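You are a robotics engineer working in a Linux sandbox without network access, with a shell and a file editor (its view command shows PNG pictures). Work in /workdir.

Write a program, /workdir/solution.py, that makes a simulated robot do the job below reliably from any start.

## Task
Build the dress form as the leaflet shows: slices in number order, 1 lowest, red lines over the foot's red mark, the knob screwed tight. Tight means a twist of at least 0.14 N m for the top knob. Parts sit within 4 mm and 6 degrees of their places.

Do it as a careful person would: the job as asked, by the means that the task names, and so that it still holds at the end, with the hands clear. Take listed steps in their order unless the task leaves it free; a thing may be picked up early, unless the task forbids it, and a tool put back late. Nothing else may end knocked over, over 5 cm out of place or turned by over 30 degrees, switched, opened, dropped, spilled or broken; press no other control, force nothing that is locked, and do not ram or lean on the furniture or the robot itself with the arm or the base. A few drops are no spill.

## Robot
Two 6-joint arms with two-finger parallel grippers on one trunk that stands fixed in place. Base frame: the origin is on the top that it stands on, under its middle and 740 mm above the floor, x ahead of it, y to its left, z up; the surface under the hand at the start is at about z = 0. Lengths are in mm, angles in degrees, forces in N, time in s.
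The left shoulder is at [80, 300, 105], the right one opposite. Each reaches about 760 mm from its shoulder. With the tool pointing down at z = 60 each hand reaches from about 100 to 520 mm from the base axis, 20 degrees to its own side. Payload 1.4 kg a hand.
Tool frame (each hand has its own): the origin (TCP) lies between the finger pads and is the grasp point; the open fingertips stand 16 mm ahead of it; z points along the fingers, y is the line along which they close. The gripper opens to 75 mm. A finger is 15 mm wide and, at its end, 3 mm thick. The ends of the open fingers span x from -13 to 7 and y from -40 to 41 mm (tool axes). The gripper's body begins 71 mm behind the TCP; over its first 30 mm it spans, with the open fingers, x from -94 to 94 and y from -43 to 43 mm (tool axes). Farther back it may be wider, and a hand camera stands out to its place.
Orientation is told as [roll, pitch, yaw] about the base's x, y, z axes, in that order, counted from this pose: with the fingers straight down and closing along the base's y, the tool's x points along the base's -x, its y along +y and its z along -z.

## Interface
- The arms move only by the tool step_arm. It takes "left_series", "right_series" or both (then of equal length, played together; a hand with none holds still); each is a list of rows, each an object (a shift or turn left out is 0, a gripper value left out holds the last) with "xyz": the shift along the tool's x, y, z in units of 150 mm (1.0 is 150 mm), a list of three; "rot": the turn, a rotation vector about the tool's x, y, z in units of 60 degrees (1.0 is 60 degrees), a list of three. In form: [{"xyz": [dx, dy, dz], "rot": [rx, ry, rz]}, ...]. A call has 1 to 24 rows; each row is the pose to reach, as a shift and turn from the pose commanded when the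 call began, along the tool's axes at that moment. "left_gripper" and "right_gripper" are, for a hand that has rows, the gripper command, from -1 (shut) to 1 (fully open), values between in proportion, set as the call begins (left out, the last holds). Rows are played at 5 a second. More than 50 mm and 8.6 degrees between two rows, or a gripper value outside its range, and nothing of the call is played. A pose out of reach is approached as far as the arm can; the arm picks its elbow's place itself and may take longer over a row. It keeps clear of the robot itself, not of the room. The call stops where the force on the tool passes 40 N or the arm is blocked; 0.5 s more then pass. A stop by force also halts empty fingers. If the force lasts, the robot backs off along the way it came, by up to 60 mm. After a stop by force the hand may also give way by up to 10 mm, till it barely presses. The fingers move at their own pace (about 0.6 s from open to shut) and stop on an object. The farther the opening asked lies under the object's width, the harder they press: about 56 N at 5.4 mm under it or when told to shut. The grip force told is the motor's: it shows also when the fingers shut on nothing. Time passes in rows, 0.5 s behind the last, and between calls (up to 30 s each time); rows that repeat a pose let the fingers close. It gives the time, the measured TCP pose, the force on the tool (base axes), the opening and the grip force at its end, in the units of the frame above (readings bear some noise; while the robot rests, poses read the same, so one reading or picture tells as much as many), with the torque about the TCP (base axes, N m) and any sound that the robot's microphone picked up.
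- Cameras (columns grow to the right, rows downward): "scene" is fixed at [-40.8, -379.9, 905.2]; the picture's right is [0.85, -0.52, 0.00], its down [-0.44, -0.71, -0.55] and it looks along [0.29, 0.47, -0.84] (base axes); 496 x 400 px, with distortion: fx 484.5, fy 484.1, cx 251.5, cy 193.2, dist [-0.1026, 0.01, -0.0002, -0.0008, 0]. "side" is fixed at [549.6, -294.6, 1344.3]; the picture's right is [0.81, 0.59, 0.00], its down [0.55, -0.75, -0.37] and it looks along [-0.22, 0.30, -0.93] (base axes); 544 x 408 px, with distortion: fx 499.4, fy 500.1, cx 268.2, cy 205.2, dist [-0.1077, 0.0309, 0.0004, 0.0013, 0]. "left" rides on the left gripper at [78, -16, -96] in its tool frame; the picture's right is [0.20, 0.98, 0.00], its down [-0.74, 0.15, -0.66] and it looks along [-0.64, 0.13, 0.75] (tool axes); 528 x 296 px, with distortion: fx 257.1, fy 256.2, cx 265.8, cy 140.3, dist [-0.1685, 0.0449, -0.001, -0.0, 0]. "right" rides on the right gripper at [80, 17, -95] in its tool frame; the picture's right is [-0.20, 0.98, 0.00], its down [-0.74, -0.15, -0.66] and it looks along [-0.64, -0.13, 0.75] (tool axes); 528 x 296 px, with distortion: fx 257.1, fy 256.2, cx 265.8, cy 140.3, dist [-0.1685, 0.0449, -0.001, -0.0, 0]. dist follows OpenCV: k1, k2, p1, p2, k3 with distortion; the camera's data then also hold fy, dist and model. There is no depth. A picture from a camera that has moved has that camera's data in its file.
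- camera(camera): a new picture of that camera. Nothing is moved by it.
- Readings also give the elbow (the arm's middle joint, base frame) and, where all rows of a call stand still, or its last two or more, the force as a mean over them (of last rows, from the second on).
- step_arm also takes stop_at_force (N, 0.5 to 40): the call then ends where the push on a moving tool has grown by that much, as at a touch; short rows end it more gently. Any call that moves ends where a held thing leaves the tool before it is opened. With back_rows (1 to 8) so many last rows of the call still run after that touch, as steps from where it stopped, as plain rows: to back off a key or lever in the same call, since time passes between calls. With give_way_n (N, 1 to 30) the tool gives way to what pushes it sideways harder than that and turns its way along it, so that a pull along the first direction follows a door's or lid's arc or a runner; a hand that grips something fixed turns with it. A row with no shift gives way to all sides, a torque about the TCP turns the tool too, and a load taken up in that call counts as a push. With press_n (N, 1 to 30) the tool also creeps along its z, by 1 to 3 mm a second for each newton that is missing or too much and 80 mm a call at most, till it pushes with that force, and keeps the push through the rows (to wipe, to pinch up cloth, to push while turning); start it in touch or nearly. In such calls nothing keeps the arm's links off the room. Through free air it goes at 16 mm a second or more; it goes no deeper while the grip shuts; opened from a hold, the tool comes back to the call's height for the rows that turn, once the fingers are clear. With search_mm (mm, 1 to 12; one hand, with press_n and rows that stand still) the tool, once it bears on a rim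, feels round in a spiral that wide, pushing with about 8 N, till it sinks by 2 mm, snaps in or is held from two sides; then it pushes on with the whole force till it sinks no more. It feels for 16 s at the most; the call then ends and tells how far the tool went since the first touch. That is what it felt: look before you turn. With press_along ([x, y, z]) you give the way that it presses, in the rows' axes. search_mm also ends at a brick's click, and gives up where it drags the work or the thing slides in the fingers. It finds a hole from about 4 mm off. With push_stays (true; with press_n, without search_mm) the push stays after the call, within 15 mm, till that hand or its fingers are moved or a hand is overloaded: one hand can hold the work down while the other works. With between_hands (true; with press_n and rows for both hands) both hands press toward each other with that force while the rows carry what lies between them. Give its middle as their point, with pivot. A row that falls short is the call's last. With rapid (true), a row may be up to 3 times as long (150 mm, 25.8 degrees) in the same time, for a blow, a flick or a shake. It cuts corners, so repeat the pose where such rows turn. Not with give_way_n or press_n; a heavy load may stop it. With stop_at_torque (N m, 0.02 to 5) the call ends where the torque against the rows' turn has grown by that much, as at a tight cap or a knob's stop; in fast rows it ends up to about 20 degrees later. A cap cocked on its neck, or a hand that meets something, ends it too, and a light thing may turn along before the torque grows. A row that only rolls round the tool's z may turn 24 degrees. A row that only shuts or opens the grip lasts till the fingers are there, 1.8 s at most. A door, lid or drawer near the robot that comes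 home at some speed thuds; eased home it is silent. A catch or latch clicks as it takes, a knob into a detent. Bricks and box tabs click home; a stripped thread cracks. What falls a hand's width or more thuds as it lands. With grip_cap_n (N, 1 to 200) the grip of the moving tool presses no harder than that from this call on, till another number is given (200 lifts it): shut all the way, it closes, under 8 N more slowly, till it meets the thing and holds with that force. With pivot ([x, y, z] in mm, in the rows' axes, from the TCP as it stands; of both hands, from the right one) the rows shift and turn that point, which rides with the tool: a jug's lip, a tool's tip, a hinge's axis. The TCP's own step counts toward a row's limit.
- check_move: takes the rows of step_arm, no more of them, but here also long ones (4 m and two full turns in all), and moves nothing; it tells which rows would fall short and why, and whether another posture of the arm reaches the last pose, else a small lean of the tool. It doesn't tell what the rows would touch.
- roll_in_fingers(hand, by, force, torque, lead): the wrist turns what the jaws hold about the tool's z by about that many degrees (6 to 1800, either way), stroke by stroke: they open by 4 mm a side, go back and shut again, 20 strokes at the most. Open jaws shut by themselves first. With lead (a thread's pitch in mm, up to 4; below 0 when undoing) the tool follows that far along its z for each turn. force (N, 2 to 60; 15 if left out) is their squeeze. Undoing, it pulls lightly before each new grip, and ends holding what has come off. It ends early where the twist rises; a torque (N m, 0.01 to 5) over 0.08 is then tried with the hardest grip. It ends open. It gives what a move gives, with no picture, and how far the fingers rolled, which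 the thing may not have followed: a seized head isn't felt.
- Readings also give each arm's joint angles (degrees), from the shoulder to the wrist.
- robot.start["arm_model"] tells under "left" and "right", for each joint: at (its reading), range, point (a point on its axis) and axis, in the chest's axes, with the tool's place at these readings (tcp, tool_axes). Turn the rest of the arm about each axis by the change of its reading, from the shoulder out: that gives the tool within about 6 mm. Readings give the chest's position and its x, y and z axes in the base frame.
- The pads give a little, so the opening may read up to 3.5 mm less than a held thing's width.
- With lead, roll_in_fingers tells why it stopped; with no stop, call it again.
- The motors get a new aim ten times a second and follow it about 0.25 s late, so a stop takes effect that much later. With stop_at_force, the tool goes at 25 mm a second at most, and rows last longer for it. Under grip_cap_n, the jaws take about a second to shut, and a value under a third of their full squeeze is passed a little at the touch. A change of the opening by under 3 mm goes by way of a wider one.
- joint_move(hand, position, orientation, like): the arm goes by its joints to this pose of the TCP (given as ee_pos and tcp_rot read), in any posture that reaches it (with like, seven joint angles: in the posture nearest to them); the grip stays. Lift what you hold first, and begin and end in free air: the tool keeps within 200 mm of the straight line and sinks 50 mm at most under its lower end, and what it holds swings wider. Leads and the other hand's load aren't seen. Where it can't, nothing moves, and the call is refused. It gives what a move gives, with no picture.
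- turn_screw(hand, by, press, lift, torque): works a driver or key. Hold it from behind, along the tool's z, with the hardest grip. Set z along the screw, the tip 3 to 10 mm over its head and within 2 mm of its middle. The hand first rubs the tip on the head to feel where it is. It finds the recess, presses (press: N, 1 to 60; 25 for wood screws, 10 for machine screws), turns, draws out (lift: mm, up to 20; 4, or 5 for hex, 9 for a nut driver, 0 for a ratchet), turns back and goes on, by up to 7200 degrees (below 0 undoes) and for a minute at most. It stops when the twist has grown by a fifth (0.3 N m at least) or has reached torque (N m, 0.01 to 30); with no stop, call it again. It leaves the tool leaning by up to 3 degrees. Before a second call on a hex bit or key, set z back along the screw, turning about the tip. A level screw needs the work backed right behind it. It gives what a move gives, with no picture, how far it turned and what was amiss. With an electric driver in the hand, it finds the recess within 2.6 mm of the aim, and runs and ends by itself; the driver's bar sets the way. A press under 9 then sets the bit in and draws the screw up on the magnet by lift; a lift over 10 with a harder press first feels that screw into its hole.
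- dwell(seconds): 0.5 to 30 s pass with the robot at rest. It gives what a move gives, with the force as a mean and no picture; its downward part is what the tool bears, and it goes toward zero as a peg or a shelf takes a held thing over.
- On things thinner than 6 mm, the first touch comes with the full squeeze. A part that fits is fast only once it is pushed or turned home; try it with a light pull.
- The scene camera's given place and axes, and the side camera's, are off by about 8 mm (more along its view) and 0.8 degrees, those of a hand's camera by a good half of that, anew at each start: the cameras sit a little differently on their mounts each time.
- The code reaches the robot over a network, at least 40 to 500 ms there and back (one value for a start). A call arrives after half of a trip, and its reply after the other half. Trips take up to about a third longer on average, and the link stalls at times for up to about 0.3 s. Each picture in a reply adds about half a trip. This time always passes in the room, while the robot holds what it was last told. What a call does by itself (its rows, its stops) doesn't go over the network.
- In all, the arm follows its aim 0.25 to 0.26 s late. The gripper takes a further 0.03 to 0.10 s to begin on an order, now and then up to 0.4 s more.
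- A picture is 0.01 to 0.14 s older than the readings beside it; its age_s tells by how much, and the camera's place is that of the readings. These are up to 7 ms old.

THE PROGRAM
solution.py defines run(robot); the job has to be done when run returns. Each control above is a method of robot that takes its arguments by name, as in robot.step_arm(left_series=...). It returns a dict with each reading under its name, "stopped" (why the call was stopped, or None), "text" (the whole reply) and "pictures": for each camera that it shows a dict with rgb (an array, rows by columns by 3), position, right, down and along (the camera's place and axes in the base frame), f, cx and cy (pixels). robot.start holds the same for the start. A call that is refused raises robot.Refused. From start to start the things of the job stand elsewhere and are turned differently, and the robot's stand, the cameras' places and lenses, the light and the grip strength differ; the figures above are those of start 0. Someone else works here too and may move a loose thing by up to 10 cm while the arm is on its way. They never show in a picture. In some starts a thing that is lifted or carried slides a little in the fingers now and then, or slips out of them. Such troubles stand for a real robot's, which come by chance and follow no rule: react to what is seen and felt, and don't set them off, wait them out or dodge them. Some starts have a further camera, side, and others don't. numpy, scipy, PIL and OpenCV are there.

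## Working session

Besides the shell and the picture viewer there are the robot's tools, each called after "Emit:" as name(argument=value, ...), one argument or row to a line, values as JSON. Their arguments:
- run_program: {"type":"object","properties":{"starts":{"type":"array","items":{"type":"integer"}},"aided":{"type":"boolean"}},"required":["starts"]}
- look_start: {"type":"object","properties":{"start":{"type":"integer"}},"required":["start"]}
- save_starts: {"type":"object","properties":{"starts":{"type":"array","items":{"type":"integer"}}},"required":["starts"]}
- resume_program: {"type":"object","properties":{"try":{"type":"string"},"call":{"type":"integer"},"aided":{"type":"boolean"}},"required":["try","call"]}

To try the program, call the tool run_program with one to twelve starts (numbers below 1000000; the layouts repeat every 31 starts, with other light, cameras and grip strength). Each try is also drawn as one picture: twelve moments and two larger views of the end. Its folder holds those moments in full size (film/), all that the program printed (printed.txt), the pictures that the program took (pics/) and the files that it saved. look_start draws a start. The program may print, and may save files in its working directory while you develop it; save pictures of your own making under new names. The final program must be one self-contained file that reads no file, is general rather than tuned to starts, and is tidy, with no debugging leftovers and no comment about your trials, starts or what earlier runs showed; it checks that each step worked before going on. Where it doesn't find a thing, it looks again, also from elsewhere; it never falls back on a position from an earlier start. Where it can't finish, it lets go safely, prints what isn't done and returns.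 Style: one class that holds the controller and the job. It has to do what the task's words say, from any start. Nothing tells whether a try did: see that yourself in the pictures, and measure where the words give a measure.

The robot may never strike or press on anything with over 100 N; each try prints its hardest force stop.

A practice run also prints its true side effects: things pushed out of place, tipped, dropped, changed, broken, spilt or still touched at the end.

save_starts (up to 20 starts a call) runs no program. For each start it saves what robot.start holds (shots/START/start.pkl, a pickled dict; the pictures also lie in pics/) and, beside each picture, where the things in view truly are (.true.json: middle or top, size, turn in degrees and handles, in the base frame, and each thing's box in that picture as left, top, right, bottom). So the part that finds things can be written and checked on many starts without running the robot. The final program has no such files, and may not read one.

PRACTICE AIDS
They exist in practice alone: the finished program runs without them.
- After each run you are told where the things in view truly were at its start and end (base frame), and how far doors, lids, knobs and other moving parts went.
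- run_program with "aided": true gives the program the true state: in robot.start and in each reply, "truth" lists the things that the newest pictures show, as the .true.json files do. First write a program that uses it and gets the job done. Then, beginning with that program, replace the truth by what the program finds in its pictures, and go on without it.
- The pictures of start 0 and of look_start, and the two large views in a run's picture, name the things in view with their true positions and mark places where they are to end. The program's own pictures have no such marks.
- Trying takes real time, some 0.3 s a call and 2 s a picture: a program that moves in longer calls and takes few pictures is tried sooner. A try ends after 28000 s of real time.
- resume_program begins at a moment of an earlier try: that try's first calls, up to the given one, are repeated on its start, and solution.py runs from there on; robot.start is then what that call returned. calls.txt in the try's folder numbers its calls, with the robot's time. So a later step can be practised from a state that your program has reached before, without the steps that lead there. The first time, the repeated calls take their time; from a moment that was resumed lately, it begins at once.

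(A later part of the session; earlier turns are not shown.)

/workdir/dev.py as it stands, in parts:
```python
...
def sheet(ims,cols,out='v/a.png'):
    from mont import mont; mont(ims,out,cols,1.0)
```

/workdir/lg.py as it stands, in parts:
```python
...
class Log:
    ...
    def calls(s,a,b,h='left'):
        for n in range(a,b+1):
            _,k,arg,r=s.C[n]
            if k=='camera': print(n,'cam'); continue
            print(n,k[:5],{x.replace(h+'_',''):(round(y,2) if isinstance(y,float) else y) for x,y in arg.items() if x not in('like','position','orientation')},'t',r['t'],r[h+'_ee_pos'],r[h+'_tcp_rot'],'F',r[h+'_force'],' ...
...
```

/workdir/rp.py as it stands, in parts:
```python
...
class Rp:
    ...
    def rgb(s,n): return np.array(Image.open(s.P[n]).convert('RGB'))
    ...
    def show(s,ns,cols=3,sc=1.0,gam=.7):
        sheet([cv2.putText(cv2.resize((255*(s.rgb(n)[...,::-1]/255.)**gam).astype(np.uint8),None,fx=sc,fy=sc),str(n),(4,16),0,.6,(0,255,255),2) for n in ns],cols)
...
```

Emit:
run_program(
  starts=[114,115,116,117,118,119,120],
)

```text
start 114: the program ran to its end; ended at 1665 s after 864 calls; force stops 0; side effects: none; picture: runs/045_start114/film.png
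truly, at the start (base frame, mm): dress form foot middle [161.0, 35.0, 125.0], turned 95.0 degrees; turned stem middle [481.0, 141.0, 16.0], turned 153.0 degrees; hem plate middle [464.0, 274.0, 5.0], turned 172.0 degrees; number one slice middle [398.0, -62.0, 9.0], turned 3.0 degrees; number two slice middle [359.0, 261.0, 9.0], turned -38.0 degrees; number three slice middle [228.0, 164.0, 9.0], turned 9.0 degrees; number four slice middle [132.0, 179.0, 9.0], turned 179.0 degrees; number five slice middle [428.0, -146.0, 9.0], turned 175.0 degrees; number six slice middle [298.0, -92.0, 9.0], turned -3.0 degrees; number seven slice middle [214.0, -203.0, 9.0], turned 33.0 degrees; number eight slice middle [393.0, 150.0, 9.0], turned 2.0 degrees; number nine slice middle [418.0, 35.0, 9.0], turned 157.0 degrees; pale neck middle [333.0, -194.0, 9.0], turned -97.0 degrees; brass collar middle [544.0, -240.0, 5.0], turned -76.0 degrees; top knob middle [315.0, 71.0, 14.0], turned -107.0 degrees; peg rail middle [330.0, -326.0, 22.0], turned 0.0 degrees
truly, at the end (base frame, mm): dress form foot middle [165.0, 40.0, 125.0], turned 81.0 degrees; turned stem middle [165.0, 40.0, 36.0], turned 95.0 degrees; hem plate middle [165.0, 40.0, 56.0], turned 98.0 degrees; number one slice middle [164.0, 41.0, 69.0], turned 80.0 degrees; number two slice middle [164.0, 40.0, 86.0], turned 80.0 degrees; number three slice middle [164.0, 40.0, 103.0], turned 80.0 degrees; number four slice middle [166.0, 40.0, 120.0], turned 80.0 degrees; number five slice middle [167.0, 40.0, 137.0], turned 80.0 degrees; number six slice middle [169.0, 39.0, 154.0], turned 81.0 degrees; number seven slice middle [168.0, 40.0, 171.0], turned 80.0 degrees; number eight slice middle [167.0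, 40.0, 188.0], turned 79.0 degrees; number nine slice middle [164.0, 40.0, 205.0], turned 79.0 degrees; pale neck middle [165.0, 40.0, 222.0], turned 150.0 degrees; brass collar middle [166.0, 40.0, 236.0], turned 30.0 degrees; top knob middle [165.0, 40.0, 255.0], turned -156.0 degrees; folded yellow t-shirt middle [316.0, 501.0, 30.0], turned -89.0 degrees
the slice 4 slipped out of the fingers; trying again
The dress form is built and its knob is tight.

start 115: the program ran to its end; ended at 1378 s after 795 calls; force stops 0; side effects: none; picture: runs/045_start115/film.png
truly, at the start (base frame, mm): dress form foot middle [180.0, 38.0, 125.0], turned 118.0 degrees; turned stem middle [485.0, -58.0, 16.0], turned -176.0 degrees; hem plate middle [296.0, 197.0, 5.0], turned 112.0 degrees; number one slice middle [429.0, -247.0, 9.0], turned -158.0 degrees; number two slice middle [368.0, 73.0, 9.0], turned 91.0 degrees; number three slice middle [358.0, 286.0, 9.0], turned 12.0 degrees; number four slice middle [253.0, 295.0, 9.0], turned 164.0 degrees; number five slice middle [105.0, -132.0, 9.0], turned 82.0 degrees; number six slice middle [288.0, -224.0, 9.0], turned -71.0 degrees; number seven slice middle [368.0, -47.0, 9.0], turned -87.0 degrees; number eight slice middle [226.0, -78.0, 9.0], turned -7.0 degrees; number nine slice middle [191.0, 179.0, 9.0], turned 168.0 degrees; pale neck middle [438.0, -21.0, 9.0], turned 88.0 degrees; brass collar middle [467.0, 165.0, 5.0], turned 82.0 degrees; top knob middle [454.0, 107.0, 14.0], turned 88.0 degrees; peg rail middle [330.0, -326.0, 22.0], turned 0.0 degrees
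truly, at the end (base frame, mm): dress form foot middle [182.0, 40.0, 125.0], turned 108.0 degrees; turned stem middle [182.0, 40.0, 36.0], turned 146.0 degrees; hem plate middle [182.0, 40.0, 56.0], turned 50.0 degrees; number one slice middle [180.0, 39.0, 69.0], turned 109.0 degrees; number two slice middle [181.0, 39.0, 86.0], turned 108.0 degrees; number three slice middle [181.0, 39.0, 103.0], turned 108.0 degrees; number four slice middle [182.0, 40.0, 120.0], turned 109.0 degrees; number five slice middle [183.0, 40.0, 137.0], turned 108.0 degrees; number six slice middle [185.0, 41.0, 154.0], turned 107.0 degrees; number seven slice middle [185.0, 40.0, 171.0], turned 109.0 degrees; number eight slice middle [184.0, 40.0, 188.0], turned 108.0 degrees; number nine slice middle [181.0, 39.0, 205.0], turned 109.0 degrees; pale neck middle [182.0, 39.0, 222.0], turned 59.0 degrees; brass collar middle [182.0, 39.0, 236.0], turned 21.0 degrees; top knob middle [182.0, 40.0, 255.0], turned 48.0 degrees; reel stand base middle [310.0, -640.0, 9.0], turned -90.0 degrees
the slice 7 is not where it was; trying again
The dress form is built and its knob is tight.

start 116: the program ran to its end; ended at 1287 s after 843 calls; force stops 0; side effects: none; picture: runs/045_start116/film.png
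truly, at the start (base frame, mm): dress form foot middle [448.0, 49.0, 125.0], turned -105.0 degrees; turned stem middle [459.0, 182.0, 16.0], turned 17.0 degrees; hem plate middle [171.0, 330.0, 5.0], turned 38.0 degrees; number one slice middle [365.0, -156.0, 9.0], turned 91.0 degrees; number two slice middle [424.0, 341.0, 9.0], turned -6.0 degrees; number three slice middle [295.0, 26.0, 9.0], turned 178.0 degrees; number four slice middle [257.0, 216.0, 9.0], turned -172.0 degrees; number five slice middle [335.0, -63.0, 9.0], turned 168.0 degrees; number six slice middle [214.0, -189.0, 9.0], turned -59.0 degrees; number seven slice middle [153.0, -81.0, 9.0], turned -18.0 degrees; number eight slice middle [371.0, 193.0, 9.0], turned 62.0 degrees; number nine slice middle [202.0, 137.0, 9.0], turned -173.0 degrees; pale neck middle [292.0, -131.0, 9.0], turned 142.0 degrees; brass collar middle [404.0, -52.0, 5.0], turned -167.0 degrees; top knob middle [435.0, -173.0, 14.0], turned -53.0 degrees; peg rail middle [330.0, -326.0, 22.0], turned 0.0 degrees
truly, at the end (base frame, mm): dress form foot middle [383.0, 100.0, 125.0], turned 155.0 degrees; turned stem middle [383.0, 99.0, 36.0], turned 11.0 degrees; hem plate middle [382.0, 100.0, 56.0], turned -48.0 degrees; number one slice middle [382.0, 98.0, 69.0], turned 156.0 degrees; number two slice middle [382.0, 98.0, 86.0], turned 156.0 degrees; number three slice middle [382.0, 99.0, 103.0], turned 155.0 degrees; number four slice middle [383.0, 100.0, 120.0], turned 156.0 degrees; number five slice middle [383.0, 100.0, 137.0], turned 156.0 degrees; number six slice middle [384.0, 103.0, 154.0], turned 154.0 degrees; number seven slice middle [384.0, 102.0, 171.0], turned 153.0 degrees; number eight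 slice middle [384.0, 101.0, 188.0], turned 154.0 degrees; number nine slice middle [382.0, 98.0, 205.0], turned 156.0 degrees; pale neck middle [383.0, 99.0, 222.0], turned 166.0 degrees; brass collar middle [383.0, 99.0, 236.0], turned -163.0 degrees; top knob middle [383.0, 100.0, 255.0], turned -49.0 degrees; reel stand base middle [310.0, -640.0, 9.0], turned -90.0 degrees
the hem plate is not where it was; trying again
The dress form is built and its knob is tight.

start 117: the program ran to its end; ended at 1668 s after 966 calls; force stops 0; side effects: none; picture: runs/045_start117/film.png
truly, at the start (base frame, mm): dress form foot middle [160.0, 144.0, 125.0], turned -42.0 degrees; turned stem middle [474.0, 156.0, 16.0], turned -85.0 degrees; hem plate middle [479.0, 433.0, 5.0], turned -97.0 degrees; number one slice middle [299.0, -14.0, 9.0], turned 2.0 degrees; number two slice middle [369.0, 344.0, 9.0], turned -9.0 degrees; number three slice middle [245.0, 271.0, 9.0], turned -2.0 degrees; number four slice middle [246.0, 372.0, 9.0], turned 151.0 degrees; number five slice middle [370.0, -127.0, 9.0], turned -87.0 degrees; number six slice middle [517.0, -125.0, 9.0], turned 53.0 degrees; number seven slice middle [126.0, -20.0, 9.0], turned 47.0 degrees; number eight slice middle [353.0, 246.0, 9.0], turned -160.0 degrees; number nine slice middle [376.0, 157.0, 9.0], turned 8.0 degrees; pale neck middle [471.0, -41.0, 9.0], turned 167.0 degrees; brass collar middle [376.0, -36.0, 5.0], turned 78.0 degrees; top knob middle [174.0, -116.0, 14.0], turned 19.0 degrees; peg rail middle [330.0, -294.0, 22.0], turned 0.0 degrees
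truly, at the end (base frame, mm): dress form foot middle [175.0, 105.0, 125.0], turned -47.0 degrees; turned stem middle [175.0, 105.0, 36.0], turned -112.0 degrees; hem plate middle [175.0, 106.0, 56.0], turned 112.0 degrees; number one slice middle [176.0, 106.0, 69.0], turned -47.0 degrees; number two slice middle [176.0, 106.0, 86.0], turned -47.0 degrees; number three slice middle [176.0, 106.0, 103.0], turned -47.0 degrees; number four slice middle [175.0, 105.0, 120.0], turned -46.0 degrees; number five slice middle [174.0, 105.0, 137.0], turned -47.0 degrees; number six slice middle [172.0, 102.0, 154.0], turned -46.0 degrees; number seven slice middle [173.0, 103.0, 171.0], turned -46.0 degrees; number eight slice middle [174.0, 104.0, 188.0], turned -46.0 degrees; number nine slice middle [176.0, 106.0, 205.0], turned -46.0 degrees; pale neck middle [176.0, 105.0, 222.0], turned 113.0 degrees; brass collar middle [176.0, 105.0, 236.0], turned 69.0 degrees; top knob middle [175.0, 105.0, 255.0], turned -4.0 degrees; stepped cheek middle [305.0, -715.0, 84.0], turned -90.0 degrees
the slice 5 is not where it was; trying again
the knob is not on the stud; trying again
The dress form is built and its knob is tight.

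start 118: the program ran to its end; ended at 1615 s after 885 calls; force stops 0; side effects: none; picture: runs/045_start118/film.png
truly, at the start (base frame, mm): dress form foot middle [271.0, 75.0, 125.0], turned -98.0 degrees; turned stem middle [315.0, 290.0, 16.0], turned 51.0 degrees; hem plate middle [411.0, 205.0, 5.0], turned 34.0 degrees; number one slice middle [253.0, -68.0, 9.0], turned -77.0 degrees; number two slice middle [193.0, 350.0, 9.0], turned 1.0 degrees; number three slice middle [89.0, 115.0, 9.0], turned 109.0 degrees; number four slice middle [193.0, 220.0, 9.0], turned -158.0 degrees; number five slice middle [122.0, -56.0, 9.0], turned -113.0 degrees; number six slice middle [380.0, -249.0, 9.0], turned 175.0 degrees; number seven slice middle [135.0, -196.0, 9.0], turned -131.0 degrees; number eight slice middle [307.0, 199.0, 9.0], turned -90.0 degrees; number nine slice middle [407.0, 58.0, 9.0], turned -176.0 degrees; pale neck middle [309.0, -181.0, 9.0], turned -39.0 degrees; brass collar middle [340.0, -109.0, 5.0], turned 141.0 degrees; top knob middle [347.0, -16.0, 14.0], turned 93.0 degrees; peg rail middle [280.0, -326.0, 22.0], turned 0.0 degrees
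truly, at the end (base frame, mm): dress form foot middle [271.0, 75.0, 125.0], turned -67.0 degrees; turned stem middle [271.0, 75.0, 36.0], turned -47.0 degrees; hem plate middle [272.0, 76.0, 56.0], turned 2.0 degrees; number one slice middle [273.0, 76.0, 69.0], turned -67.0 degrees; number two slice middle [273.0, 76.0, 86.0], turned -67.0 degrees; number three slice middle [272.0, 76.0, 103.0], turned -67.0 degrees; number four slice middle [271.0, 75.0, 120.0], turned -67.0 degrees; number five slice middle [271.0, 75.0, 137.0], turned -67.0 degrees; number six slice middle [268.0, 74.0, 154.0], turned -67.0 degrees; number seven slice middle [269.0, 74.0, 171.0], turned -67.0 degrees; number eight slice middle [270.0, 75.0, 188.0], turned -66.0 degrees; number nine slice middle [272.0, 76.0, 205.0], turned -67.0 degrees; pale neck middle [272.0, 75.0, 222.0], turned -23.0 degrees; brass collar middle [271.0, 75.0, 236.0], turned 132.0 degrees; top knob middle [271.0, 75.0, 255.0], turned 25.0 degrees; folded yellow t-shirt middle [266.0, 501.0, 30.0], turned -89.0 degrees
the slice 1 is not where it was; trying again
The dress form is built and its knob is tight.

start 119: the program ran to its end; ended at 1419 s after 847 calls; force stops 0; side effects: none; picture: runs/045_start119/film.png
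truly, at the start (base frame, mm): dress form foot middle [330.0, 153.0, 125.0], turned -95.0 degrees; turned stem middle [414.0, 278.0, 16.0], turned 70.0 degrees; hem plate middle [516.0, 416.0, 5.0], turned 110.0 degrees; number one slice middle [354.0, 22.0, 9.0], turned 175.0 degrees; number two slice middle [400.0, 380.0, 9.0], turned 70.0 degrees; number three slice middle [161.0, 213.0, 9.0], turned -96.0 degrees; number four slice middle [196.0, 358.0, 9.0], turned -171.0 degrees; number five slice middle [239.0, -14.0, 9.0], turned 92.0 degrees; number six slice middle [481.0, -83.0, 9.0], turned 92.0 degrees; number seven slice middle [223.0, -109.0, 9.0], turned -163.0 degrees; number eight slice middle [302.0, 275.0, 9.0], turned -166.0 degrees; number nine slice middle [489.0, 245.0, 9.0], turned 82.0 degrees; pale neck middle [455.0, 17.0, 9.0], turned 22.0 degrees; brass collar middle [409.0, -95.0, 5.0], turned 43.0 degrees; top knob middle [384.0, -43.0, 14.0], turned 164.0 degrees; peg rail middle [330.0, -294.0, 22.0], turned 0.0 degrees
truly, at the end (base frame, mm): dress form foot middle [334.0, 166.0, 125.0], turned 156.0 degrees; turned stem middle [334.0, 165.0, 36.0], turned 28.0 degrees; hem plate middle [334.0, 166.0, 56.0], turned -21.0 degrees; number one slice middle [333.0, 164.0, 69.0], turned 156.0 degrees; number two slice middle [333.0, 165.0, 86.0], turned 156.0 degrees; number three slice middle [334.0, 165.0, 103.0], turned 157.0 degrees; number four slice middle [334.0, 166.0, 120.0], turned 157.0 degrees; number five slice middle [335.0, 167.0, 137.0], turned 157.0 degrees; number six slice middle [336.0, 169.0, 154.0], turned 156.0 degrees; number seven slice middle [335.0, 168.0, 171.0], turned 156.0 degrees; number eight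 slice middle [335.0, 168.0, 188.0], turned 156.0 degrees; number nine slice middle [333.0, 165.0, 205.0], turned 156.0 degrees; pale neck middle [334.0, 166.0, 222.0], turned 0.0 degrees; brass collar middle [334.0, 166.0, 236.0], turned 48.0 degrees; top knob middle [334.0, 166.0, 255.0], turned 172.0 degrees; stepped cheek middle [305.0, -715.0, 84.0], turned -90.0 degrees
the slice 3 is not where it was; trying again
The dress form is built and its knob is tight.

start 120: the program ran to its end; ended at 1391 s after 883 calls; force stops 0; side effects: none; picture: runs/045_start120/film.png
truly, at the start (base frame, mm): dress form foot middle [306.0, 24.0, 125.0], turned -89.0 degrees; turned stem middle [124.0, 185.0, 16.0], turned -36.0 degrees; hem plate middle [448.0, 193.0, 5.0], turned -168.0 degrees; number one slice middle [428.0, -45.0, 9.0], turned -91.0 degrees; number two slice middle [371.0, 284.0, 9.0], turned 164.0 degrees; number three slice middle [147.0, 49.0, 9.0], turned 123.0 degrees; number four slice middle [205.0, 254.0, 9.0], turned -172.0 degrees; number five slice middle [172.0, -75.0, 9.0], turned 162.0 degrees; number six slice middle [489.0, -234.0, 9.0], turned 67.0 degrees; number seven slice middle [333.0, -152.0, 9.0], turned 75.0 degrees; number eight slice middle [305.0, 161.0, 9.0], turned 165.0 degrees; number nine slice middle [425.0, 68.0, 9.0], turned -25.0 degrees; pale neck middle [505.0, 106.0, 9.0], turned -165.0 degrees; brass collar middle [234.0, -167.0, 5.0], turned 2.0 degrees; top knob middle [491.0, -155.0, 14.0], turned -78.0 degrees; peg rail middle [330.0, -326.0, 22.0], turned 0.0 degrees
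truly, at the end (base frame, mm): dress form foot middle [294.0, 26.0, 125.0], turned -132.0 degrees; turned stem middle [295.0, 27.0, 36.0], turned -147.0 degrees; hem plate middle [294.0, 27.0, 56.0], turned 127.0 degrees; number one slice middle [296.0, 25.0, 69.0], turned -130.0 degrees; number two slice middle [295.0, 26.0, 86.0], turned -131.0 degrees; number three slice middle [295.0, 26.0, 103.0], turned -131.0 degrees; number four slice middle [294.0, 27.0, 120.0], turned -131.0 degrees; number five slice middle [294.0, 27.0, 137.0], turned -132.0 degrees; number six slice middle [292.0, 29.0, 154.0], turned -131.0 degrees; number seven slice middle [292.0, 28.0, 171.0], turned -132.0 degrees; number eight slice middle [293.0, 28.0, 188.0], turned -132.0 degrees; number nine slice middle [295.0, 26.0, 205.0], turned -132.0 degrees; pale neck middle [294.0, 27.0, 222.0], turned -170.0 degrees; brass collar middle [295.0, 27.0, 236.0], turned -45.0 degrees; top knob middle [294.0, 26.0, 255.0], turned -71.0 degrees; reel stand base middle [310.0, -640.0, 9.0], turned -90.0 degrees
the slice 3 is not where it was; trying again
The dress form is built and its knob is tight.
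```

View /workdir/runs/045_start117/film.png

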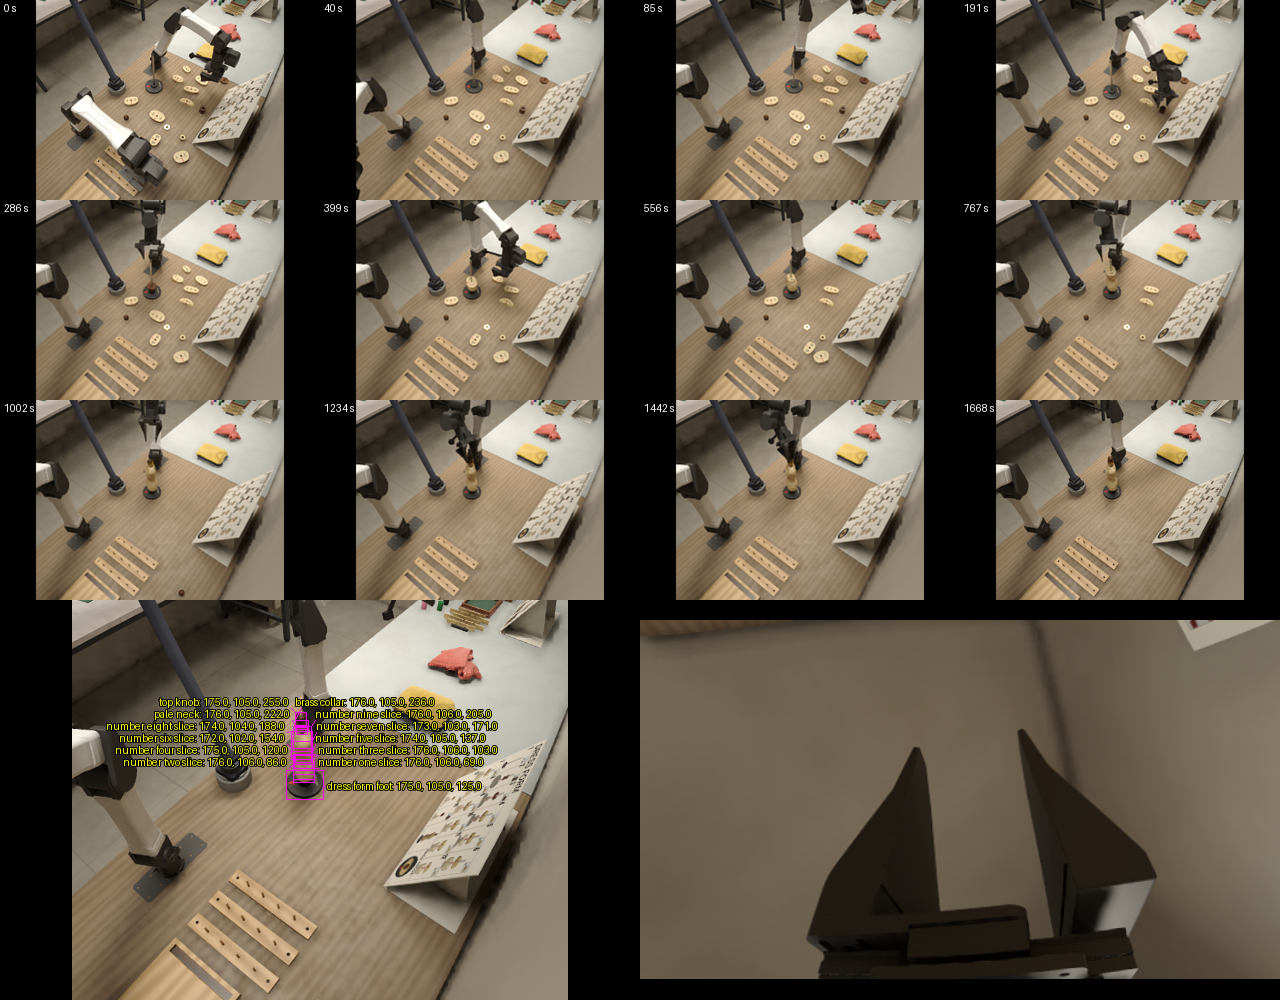

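```bash
cd /workdir; awk '$2>1150' runs/045_start117/calls.txt | awk '{printf "%s:%s:%s ", $1,$2,substr($4,1,1)}' | cut -c1-4500
```

```text
651:1150.2:s 652:1151.7:s 653:1153.4:s 654:1155.3:s 655:1155.5:c 656:1160.3:s 657:1165.7:s 658:1165.8:c 659:1167.7:s 660:1167.9:c 661:1169.9:s 662:1171.2:s 663:1172.3:s 664:1174.0:s 665:1175.9:s 666:1176.1:c 667:1182.1:s 668:1182.3:c 669:1183.7:s 670:1184.8:s 671:1185.9:s 672:1187.2:s 673:1191.9:s 674:1192.1:c 675:1193.5:s 676:1195.2:s 677:1196.8:s 678:1198.0:s 679:1198.2:c 680:1200.3:s 681:1203.0:s 682:1206.1:s 683:1207.4:s 684:1208.7:s 685:1210.0:s 686:1211.5:s 687:1212.9:s 688:1214.6:s 689:1214.8:c 690:1218.8:s 691:1221.7:s 692:1223.0:s 693:1224.3:s 694:1225.6:s 695:1226.9:s 696:1228.2:s 697:1229.9:s 698:1230.1:c 699:1234.2:s 700:1237.1:s 701:1238.4:s 702:1239.7:s 703:1241.5:s 704:1242.8:s 705:1244.0:s 706:1245.7:s 707:1245.9:c 708:1249.9:s 709:1252.8:s 710:1254.6:s 711:1255.8:s 712:1257.1:s 713:1258.4:s 714:1259.7:s 715:1261.4:s 716:1261.6:c 717:1265.5:s 718:1268.4:s 719:1269.7:s 720:1271.0:s 721:1272.3:s 722:1273.6:s 723:1274.9:s 724:1276.6:s 725:1276.8:c 726:1280.7:s 727:1283.6:s 728:1284.9:s 729:1286.2:s 730:1287.5:s 731:1288.8:s 732:1290.1:s 733:1291.8:s 734:1291.9:c 735:1296.1:s 736:1299.0:s 737:1300.3:s 738:1301.6:s 739:1302.8:s 740:1304.2:s 741:1305.4:s 742:1307.1:s 743:1307.3:c 744:1311.5:s 745:1314.3:s 746:1315.8:s 747:1317.1:s 748:1318.4:s 749:1319.7:s 750:1321.0:s 751:1322.7:s 752:1322.9:c 753:1326.9:s 754:1328.6:s 755:1329.9:s 756:1331.2:s 757:1332.5:s 758:1333.8:s 759:1335.1:s 760:1336.8:s 761:1337.0:c 762:1341.2:s 763:1342.9:s 764:1344.2:s 765:1345.5:s 766:1346.7:s 767:1348.0:s 768:1349.3:s 769:1351.0:s 770:1351.2:c 771:1355.4:s 772:1357.1:s 773:1358.3:s 774:1359.6:s 775:1361.0:s 776:1362.2:s 777:1363.5:s 778:1365.2:s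 779:1365.4:c 780:1369.5:s 781:1371.2:s 782:1372.5:s 783:1373.8:s 784:1375.1:s 785:1376.4:s 786:1377.7:s 787:1379.4:s 788:1379.6:c 789:1383.7:s 790:1385.4:s 791:1386.7:s 792:1388.0:s 793:1389.3:s 794:1390.6:s 795:1391.9:s 796:1393.6:s 797:1393.8:c 798:1397.9:s 799:1399.6:s 800:1400.9:s 801:1402.2:s 802:1403.5:s 803:1404.8:s 804:1406.1:s 805:1407.8:s 806:1408.0:c 807:1412.2:s 808:1413.9:s 809:1415.2:s 810:1416.5:s 811:1417.8:s 812:1419.1:s 813:1420.6:s 814:1422.3:s 815:1422.4:c 816:1426.6:s 817:1428.3:s 818:1429.6:s 819:1430.9:s 820:1432.2:s 821:1433.6:s 822:1434.9:s 823:1436.5:s 824:1436.7:c 825:1440.8:s 826:1442.4:s 827:1443.7:s 828:1445.0:s 829:1446.3:s 830:1447.8:s 831:1449.0:s 832:1450.7:s 833:1450.9:c 834:1454.9:s 835:1456.6:s 836:1457.9:s 837:1459.2:s 838:1460.5:s 839:1461.8:s 840:1463.1:s 841:1464.8:s 842:1465.0:c 843:1469.0:s 844:1470.7:s 845:1472.0:s 846:1473.2:s 847:1474.7:s 848:1476.0:s 849:1477.2:s 850:1478.9:s 851:1479.1:c 852:1483.1:s 853:1485.0:s 854:1486.3:s 855:1487.6:s 856:1488.9:s 857:1490.2:s 858:1491.5:s 859:1493.2:s 860:1493.4:c 861:1497.5:s 862:1499.2:s 863:1500.5:s 864:1501.8:s 865:1503.1:s 866:1504.4:s 867:1505.7:s 868:1507.4:s 869:1507.6:c 870:1511.8:s 871:1513.5:s 872:1514.8:s 873:1516.1:s 874:1517.4:s 875:1518.7:s 876:1520.0:s 877:1521.7:s 878:1521.9:c 879:1525.9:s 880:1527.6:s 881:1528.8:s 882:1530.1:s 883:1531.4:s 884:1532.7:s 885:1534.0:s 886:1535.7:s 887:1535.9:c 888:1540.0:s 889:1541.7:s 890:1543.0:s 891:1544.2:s 892:1545.5:s 893:1546.8:s 894:1548.1:s 895:1549.8:s 896:1550.0:c 897:1554.3:s 898:1556.0:s 899:1557.3:s 900:1558.6:s 901:1560.0:s 902:1561.2:s 903:1562.5:s 904:1564.2:s 905:1564.4:c 906:1568.7:s 907:1570.3:s 908:1571.6:s 909:1573.0:s 910:1574.3:s 911:1575.6:s 912:1576.9:s 913:1578.6:s 914:1578.8:c 915:1583.0:s 916:1584.7:s 917:1586.0:s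 918:1587.3:s 919:1588.6:s 920:1589.9:s 921:1591.2:s 922:1592.9:s 923:1593.1:c 924:1597.3:s 925:1599.0:s 926:1600.3:s 927:1601.6:s 928:1602.9:s 929:1604.2:s 930:1605.5:s 931:1607.2:s 932:1607.4:c 933:1611.3:s 934:1613.0:s 935:1614.3:s 936:1615.6:s 937:1616.9:s 938:1618.2:s 939:1619.5:s 940:1621.2:s 941:1621.4:c 942:1625.5:s 943:1627.2:s 944:1628.5:s 945:1629.8:s 946:1631.1:s 947:1632.4:s 948:1633.7:s 949:1635.4:s 950:1635.6:c 951:1639.8:s 952:1641.5:s 953:1642.8:s 954:1644.1:s 955:1645.4:s 956:1646.7:s 957:1647.9:s 958:1650.0:s 959:1650.2:c 960:1654.0:s 961:1655.7:s 962:1657.0:s 963:1658.7:s 964:1658.9:c 965:1660.8:s 966:1667.7:s 
```

Emit:
save_starts(
  starts=[117],
)

```text
shots/117: start.pkl, pics/000_scene.true.json, pics/000_right.true.json, pics/000_left.true.json, pics/000_side.true.json
```

```bash
cd /workdir && awk '$2>850 && $2<1030' runs/045_start117/calls.txt | awk '{printf "%s:%s:%s ", $1,$2,substr($4,1,1)}'; cat > t.py <<'E'
from rp import *
R=Rp('045_start117'); T={int(l.split()[0]):float(l.split()[1]) for l in open(R.run+'/calls.txt')}
ns=[n for n in R.N if 880<T[n]<1000]; print(ns); R.show(ns[:15],3,.85)
E
python3 t.py
```

```text
465:850.7:s 466:852.6:s 467:852.8:c 468:855.3:s 469:855.5:c 470:857.4:s 471:858.9:s 472:860.6:s 473:862.3:s 474:862.5:c 475:864.5:s 476:864.7:c 477:866.6:s 478:866.8:c 479:868.9:s 480:870.0:s 481:871.1:s 482:872.2:s 483:873.4:s 484:875.8:s 485:877.5:s 486:877.7:c 487:883.8:s 488:884.0:c 489:885.4:s 490:886.5:s 491:888.0:s 492:889.5:s 493:891.2:s 494:893.3:s 495:895.2:s 496:895.4:c 497:901.5:s 498:901.7:c 499:903.6:s 500:903.7:c 501:905.8:s 502:906.9:s 503:908.0:s 504:909.1:s 505:910.8:s 506:912.7:s 507:912.9:c 508:919.4:s 509:919.6:c 510:921.0:s 511:922.1:s 512:923.6:s 513:925.1:s 514:926.4:s 515:928.1:s 516:929.8:s 517:930.0:c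 518:935.0:s 519:935.1:c 520:937.0:s 521:937.2:c 522:939.3:s 523:940.4:s 524:941.5:s 525:943.2:s 526:945.1:s 527:945.2:c 528:950.6:s 529:950.8:c 530:952.2:s 531:953.3:s 532:954.4:s 533:955.5:s 534:956.6:s 535:958.1:s 536:959.2:s 537:960.3:s 538:962.0:s 539:963.7:s 540:963.9:c 541:968.1:s 542:968.3:c 543:970.1:s 544:970.3:c 545:972.4:s 546:973.5:s 547:974.6:s 548:976.2:s 549:978.1:s 550:978.3:c 551:982.7:s 552:982.9:c 553:984.2:s 554:984.4:c 555:985.7:s 556:986.8:s 557:987.9:s 558:989.2:s 559:993.9:s 560:994.1:c 561:995.5:s 562:997.2:s 563:998.9:s 564:999.9:s 565:1000.1:c 566:1001.7:s 567:1006.3:s 568:1006.5:c 569:1010.8:s 570:1011.0:c 571:1012.2:s 572:1012.4:c 573:1027.0:s 574:1028.9:s [488, 496, 498, 500, 507, 509, 517, 519, 521, 527, 529, 540, 542, 544, 550, 552, 554, 560]
```

```bash
cd /workdir && cat > t.py <<'E'
from rp import *
R=Rp('045_start117'); ns=[550,552,554,560,565,568, 666,668,674,679,689,698]
sheet([cv2.putText(cv2.resize((255*(R.rgb(n)[20:190,170:380,::-1]/255.)**.7).astype(np.uint8),None,fx=2,fy=2,interpolation=cv2.INTER_CUBIC),str(n),(4,16),0,.6,(0,255,255),2) for n in ns],3)
E
python3 t.py
```

```text
(no output)
```

View /workdir/v/a.png

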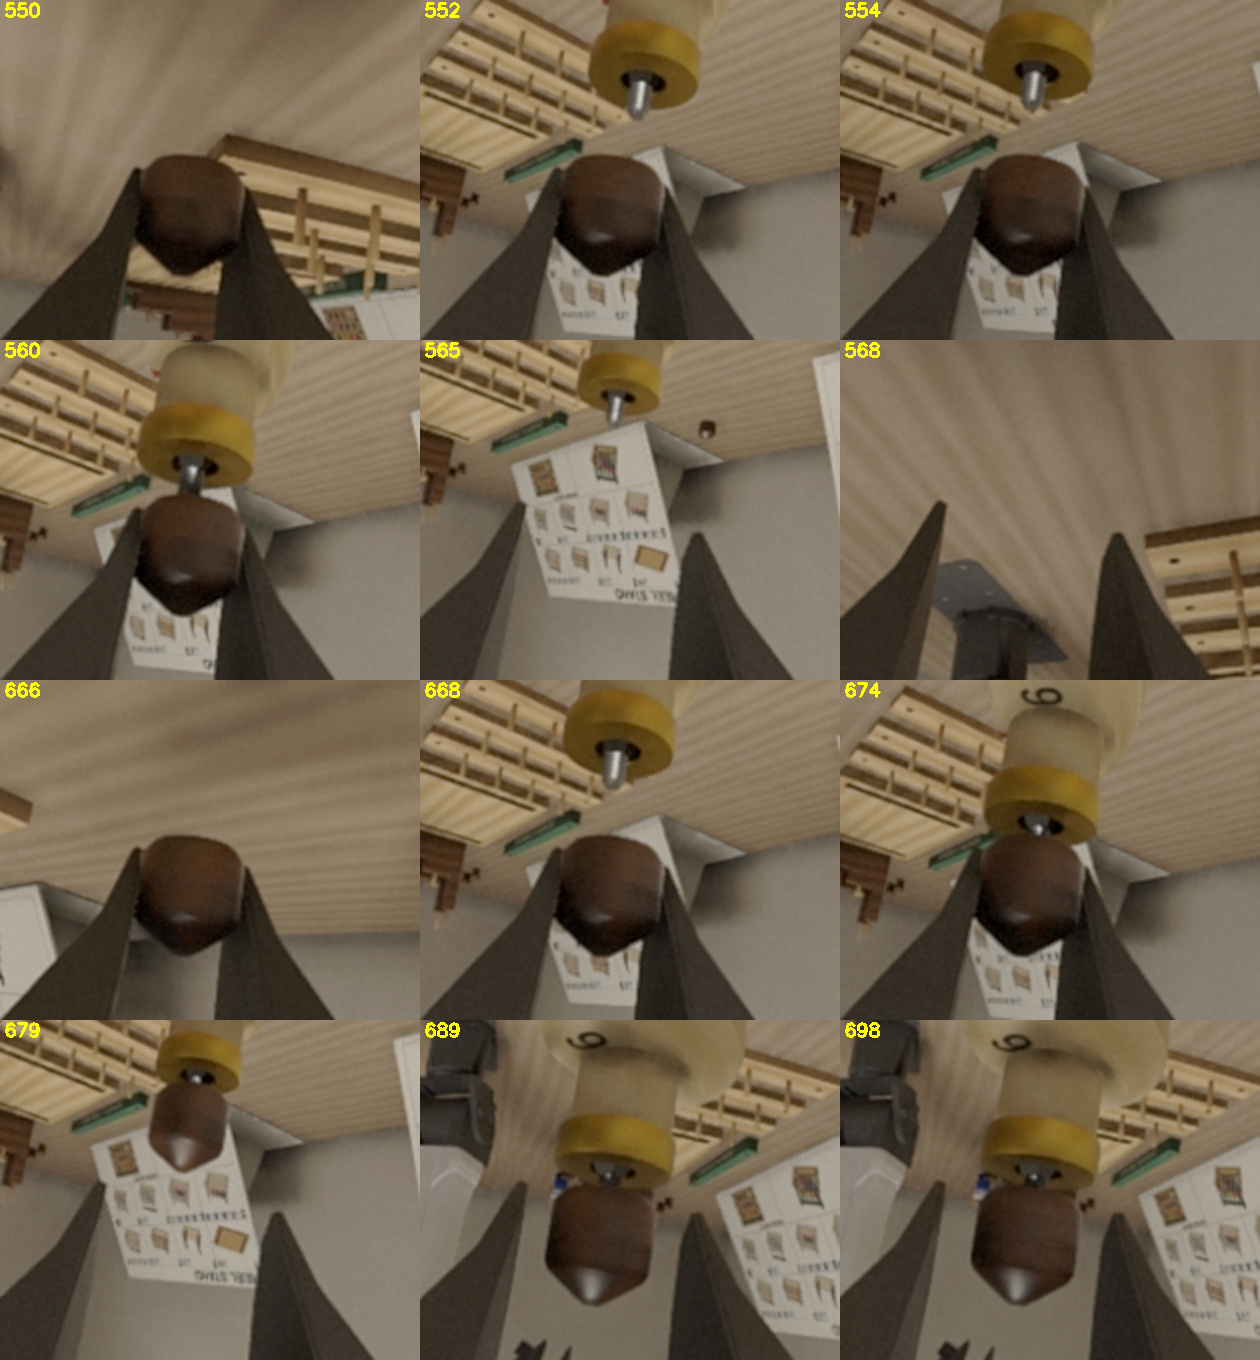

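```bash
cd /workdir && sed -n 140,240p src/d_see.py; time python3 rp.py 045_start117
```

```text
        """Both fingers as one shape."""
        pair = [(self.shapes["finger", side], np.array([0, side * opening / 2, 0])) for side in (1, -1)]
        ends = np.array([1, 1, 0, 0])[:, None]
        return SimpleNamespace(faces=np.concatenate([shape.faces + shift for shape, shift in pair]),
                               normals=np.concatenate([shape.normals for shape, _ in pair]),
                               edges=np.concatenate([shape.edges + ends * shift for shape, shift in pair]),
                               kinds=np.concatenate([shape.kinds for shape, _ in pair]))

    def draw(self, view, depth, shape, point, axes):
        """Enters a shape, posed in the camera's frame, in a depth map."""
        faces = point + shape.faces @ axes.T
        faces = faces[((shape.normals @ axes.T * faces[:, 0]).sum(-1) < 0) & (faces[..., 2].min(1) > 15)]
        far = faces[..., 2].max(1)
        corners = np.round(8 * self.project(view, faces)).astype(np.int32)
        layer = np.full_like(depth, 1e4)
        for face in np.argsort(-far):
            cv2.fillConvexPoly(layer, corners[face], float(far[face]), cv2.LINE_8, 3)
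        return np.minimum(depth, layer, out=depth)

    def visible_edges(self, view, shape, point, axes, cover):
        """The edges in sight: pixel, direction across, weight, whether dark on that side, motion with the pose."""
        edges = shape.edges @ axes.T
        facing = (edges[:, 2:] * (point + edges[:, :1])).sum(-1) < 0
        shown = (facing[:, 0] != facing[:, 1]) | (facing[:, 0] & (shape.kinds > 0))
        ends, marked = point + edges[shown, :2], shape.kinds[shown] == 2
        middle = ends.mean(1)
        pixels = self.project(view, middle)
        run = np.diff(self.project(view, ends), axis=1)[:, 0]
        own = cv2.dilate(self.draw(view, np.full_like(cover, 1e4), shape, point, axes), np.ones((3, 3)))
        cover = cv2.erode(cover, np.ones((5, 5)), borderValue=0)
        column, row = np.clip(np.round(pixels), 0, np.array(cover.shape[::-1]) - 1).astype(int).T
        covered = (cover[row, column] < middle[:, 2] - 1) | (middle[:, 2] < 30)
        seen = ~covered & (own[row, column] > middle[:, 2] - 1)
        steps = np.concatenate([np.broadcast_to(np.eye(3), (len(middle), 3, 3)),
                                np.radians(np.cross(np.eye(3), (middle - point)[:, None]))], 1)
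        motion = (self.project(view, middle[:, None] + 0.01 * steps) - pixels[:, None]) / 0.01
        weight = np.minimum(length(run) / 3, 1.5)
        share = weight @ seen / (weight @ (seen | covered) + 1)
        return SimpleNamespace(pixels=pixels[seen], across=unit(run[seen, ::-1] * [1, -1]), weight=weight[seen],
                               marked=marked[seen], motion=motion[seen], share=share)

    def agreement(self, view, edges, changes):
        """How well the picture's edges follow these after each change of pose, from about 0 to 1."""
        x, y = edges.across.T
        wanted = np.where(edges.marked, [0 * x, 0 * x, -x, -y], [x * x - y * y, 2 * x * y, 0 * x, 0 * x]) * edges.weight
        found = self.sample(view.directions, edges.pixels + np.tensordot(changes, edges.motion, (1, 1)))
        return found.reshape(len(changes), -1) @ wanted.T.ravel().astype(np.float32) / edges.weight.sum()

    def edge_offsets(self, view, edges, reach):
        """For each edge, how far across it the picture has one, and how clear that is."""
        steps = np.arange(-8, 8.1, 0.5)
        lines = edges.pixels[:, None] + steps[:, None] * edges.across[:, None]
        along = (edges.across[:, ::-1] * [1, -1])[:, None]
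        light = sum(self.sample(view.light, lines + k * along) for k in (-1, 0, 1)) / 3
        slope = ndimage.gaussian_filter1d(light, 1.2, axis=1, order=1) * 2
        size = length(slope)
        contrast = size / (length(light) + 0.15)
        peak = (size >= np.roll(size, 1, 1)) & (size > np.roll(size, -1, 1)) & (np.abs(steps) < 7)
        peak &= ~edges.marked[:, None] | (slope.sum(-1) < 0)
        clear = peak * contrast ** 2 / (contrast ** 2 + 0.025 ** 2)
        best = np.clip(np.argmax(clear * np.exp(-(steps / reach) ** 2 / 2), 1), 1, len(steps) - 2)
        rows = np.arange(len(best))
        before, top, after = (size[rows, best + k] for k in (-1, 0, 1))
        fine = np.clip((after - before) / (2 * (2 * top - before - after) + 1e-9), -0.5, 0.5)
        return steps[best] + fine / 2, clear[rows, best]

    def fit(self, view, shape, point, axes, spread, cover):
        """Moves a shape onto the picture's edges, from a pose with this spread. None if too little is in sight.

        The result has the pose, a score, and the picture's information and pull on a change of the given pose.
        """
        def edges_at(change):
            return self.visible_edges(view, shape, point + change[:3], from_rotvec(change[3:]) @ axes, cover)

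        edges = edges_at(np.zeros(6))
        if edges.weight.sum() < 8:
            return None
        spread = spread + 1e-4 * np.eye(6)
        root, stiffness = np.linalg.cholesky(spread), np.linalg.inv(spread)
        tries = np.zeros((1, 6))
        for scale in (1.3, 0.4, 0.15):
            tries = np.vstack([tries, (tries[:, None] + scale * self.random.normal(size=(1, 500 // len(tries), 6)))
                              .reshape(-1, 6)])
            tries = tries[np.argsort(0.004 * (tries ** 2).sum(-1) - self.agreement(view, edges, tries @ root.T))[:8]]
        change = root @ tries[0]
        for reach in (2.0, 1.3, 1.0):
            edges = edges_at(change)
            if edges.weight.sum() < 8:
                return None
            lever = apply(edges.motion, edges.across)
            offsets, clear = self.edge_offsets(view, edges, reach)
            offsets += lever @ change
            for _ in range(4):
                match = clear / (1 + ((offsets - lever @ change) / (0.6 * reach)) ** 2)
                weight = edges.weight * match / 0.6 ** 2
                information, pull = lever.T * weight @ lever, lever.T @ (weight * offsets)
                change = np.linalg.solve(information + stiffness, pull)
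        return SimpleNamespace(point=point + change[:3], axes=from_rotvec(change[3:]) @ axes,
                               information=information, pull=pull, share=edges.share,
                               score=np.average(match, weights=edges.weight),
                               agreement=self.agreement(view, edges, np.zeros((1, 6)))[0])
left [  0.24   0.32   0.26  -3.49   2.38  -0.13   1.72   1.05  -0.01  -0.13   0.16  -0.96 -16.11  -2.6    2.87  -0.2   -1.11   0.  ]
right [-0.25  0.53  0.28 -0.75 -1.96  2.72  1.15 -3.43 -5.57  0.11 -0.51  0.07 -1.25 -8.64  4.11 -0.06 -0.65 -0.  ]
{'knob', 'slice 6', 'slice 5', 'slice 1', 'slice 9', 'foot', 'hem plate', 'neck', 'slice 8', 'slice 2', 'slice 7', 'collar', 'stem', 'slice 4', 'slice 3'} ['left', 'right']
real	0m31.947s
user	0m31.027s
sys	0m0.875s
```

```bash
cd /workdir; ls; cmp solution.py v/solution_045.py && echo same; wc -l solution.py src/*; pgrep -af ks.py
```

```text
ba.py
base.py
bexp.py
build.py
c1.py
c2.py
c3.py
c4.py
cal0.pkl
cal0.py
calx.py
cam.py
cov.py
d1.py
d2.py
d3.py
d4.py
d5.py
d6.py
d7.py
d8.py
dbg.py
dev.py
e1.py
e2.py
e3.py
e4.py
e5.py
ed.py
exp.py
fal.py
fri.py
fri2.py
fri3.py
g1.py
g2.py
g3.py
g4.py
gat.py
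k0.py
k1.py
k2.py
kin.py
ks.py
lay.py
laydraw.py
lg.py
log.pkl
mock.py
mont.py
pics
rp.py
runs
s1.py
shots
solution.py
src
start0
t.py
t1.py
t10.py
t11.py
t12.py
t13.py
t14.py
t15.py
t16.py
t17.py
t18.py
t19.py
t2.py
t20.py
t21.py
t22.py
t23.py
t24.py
t25.py
t26.py
t27.py
t28.py
t29.py
t3.py
t30.py
t31.py
t32.py
t33.py
t34.py
t35.py
t36.py
t37.py
t38.py
t39.py
t4.py
t40.py
t41.py
t42.py
t5.py
t50.py
t51.py
t52.py
t53.py
t54.py
t55.py
t56.py
t57.py
t58.py
t59.py
t6.py
t7.py
t8.py
t9.py
v
same
  2136 solution.py
   139 src/a_head.py
    58 src/ab_parts.py
   128 src/b_shapes.py
   338 src/c_arm.py
   240 src/d_see.py
   364 src/e_find.py
   289 src/f_plan.py
   580 src/g_job.py
  4272 total
```

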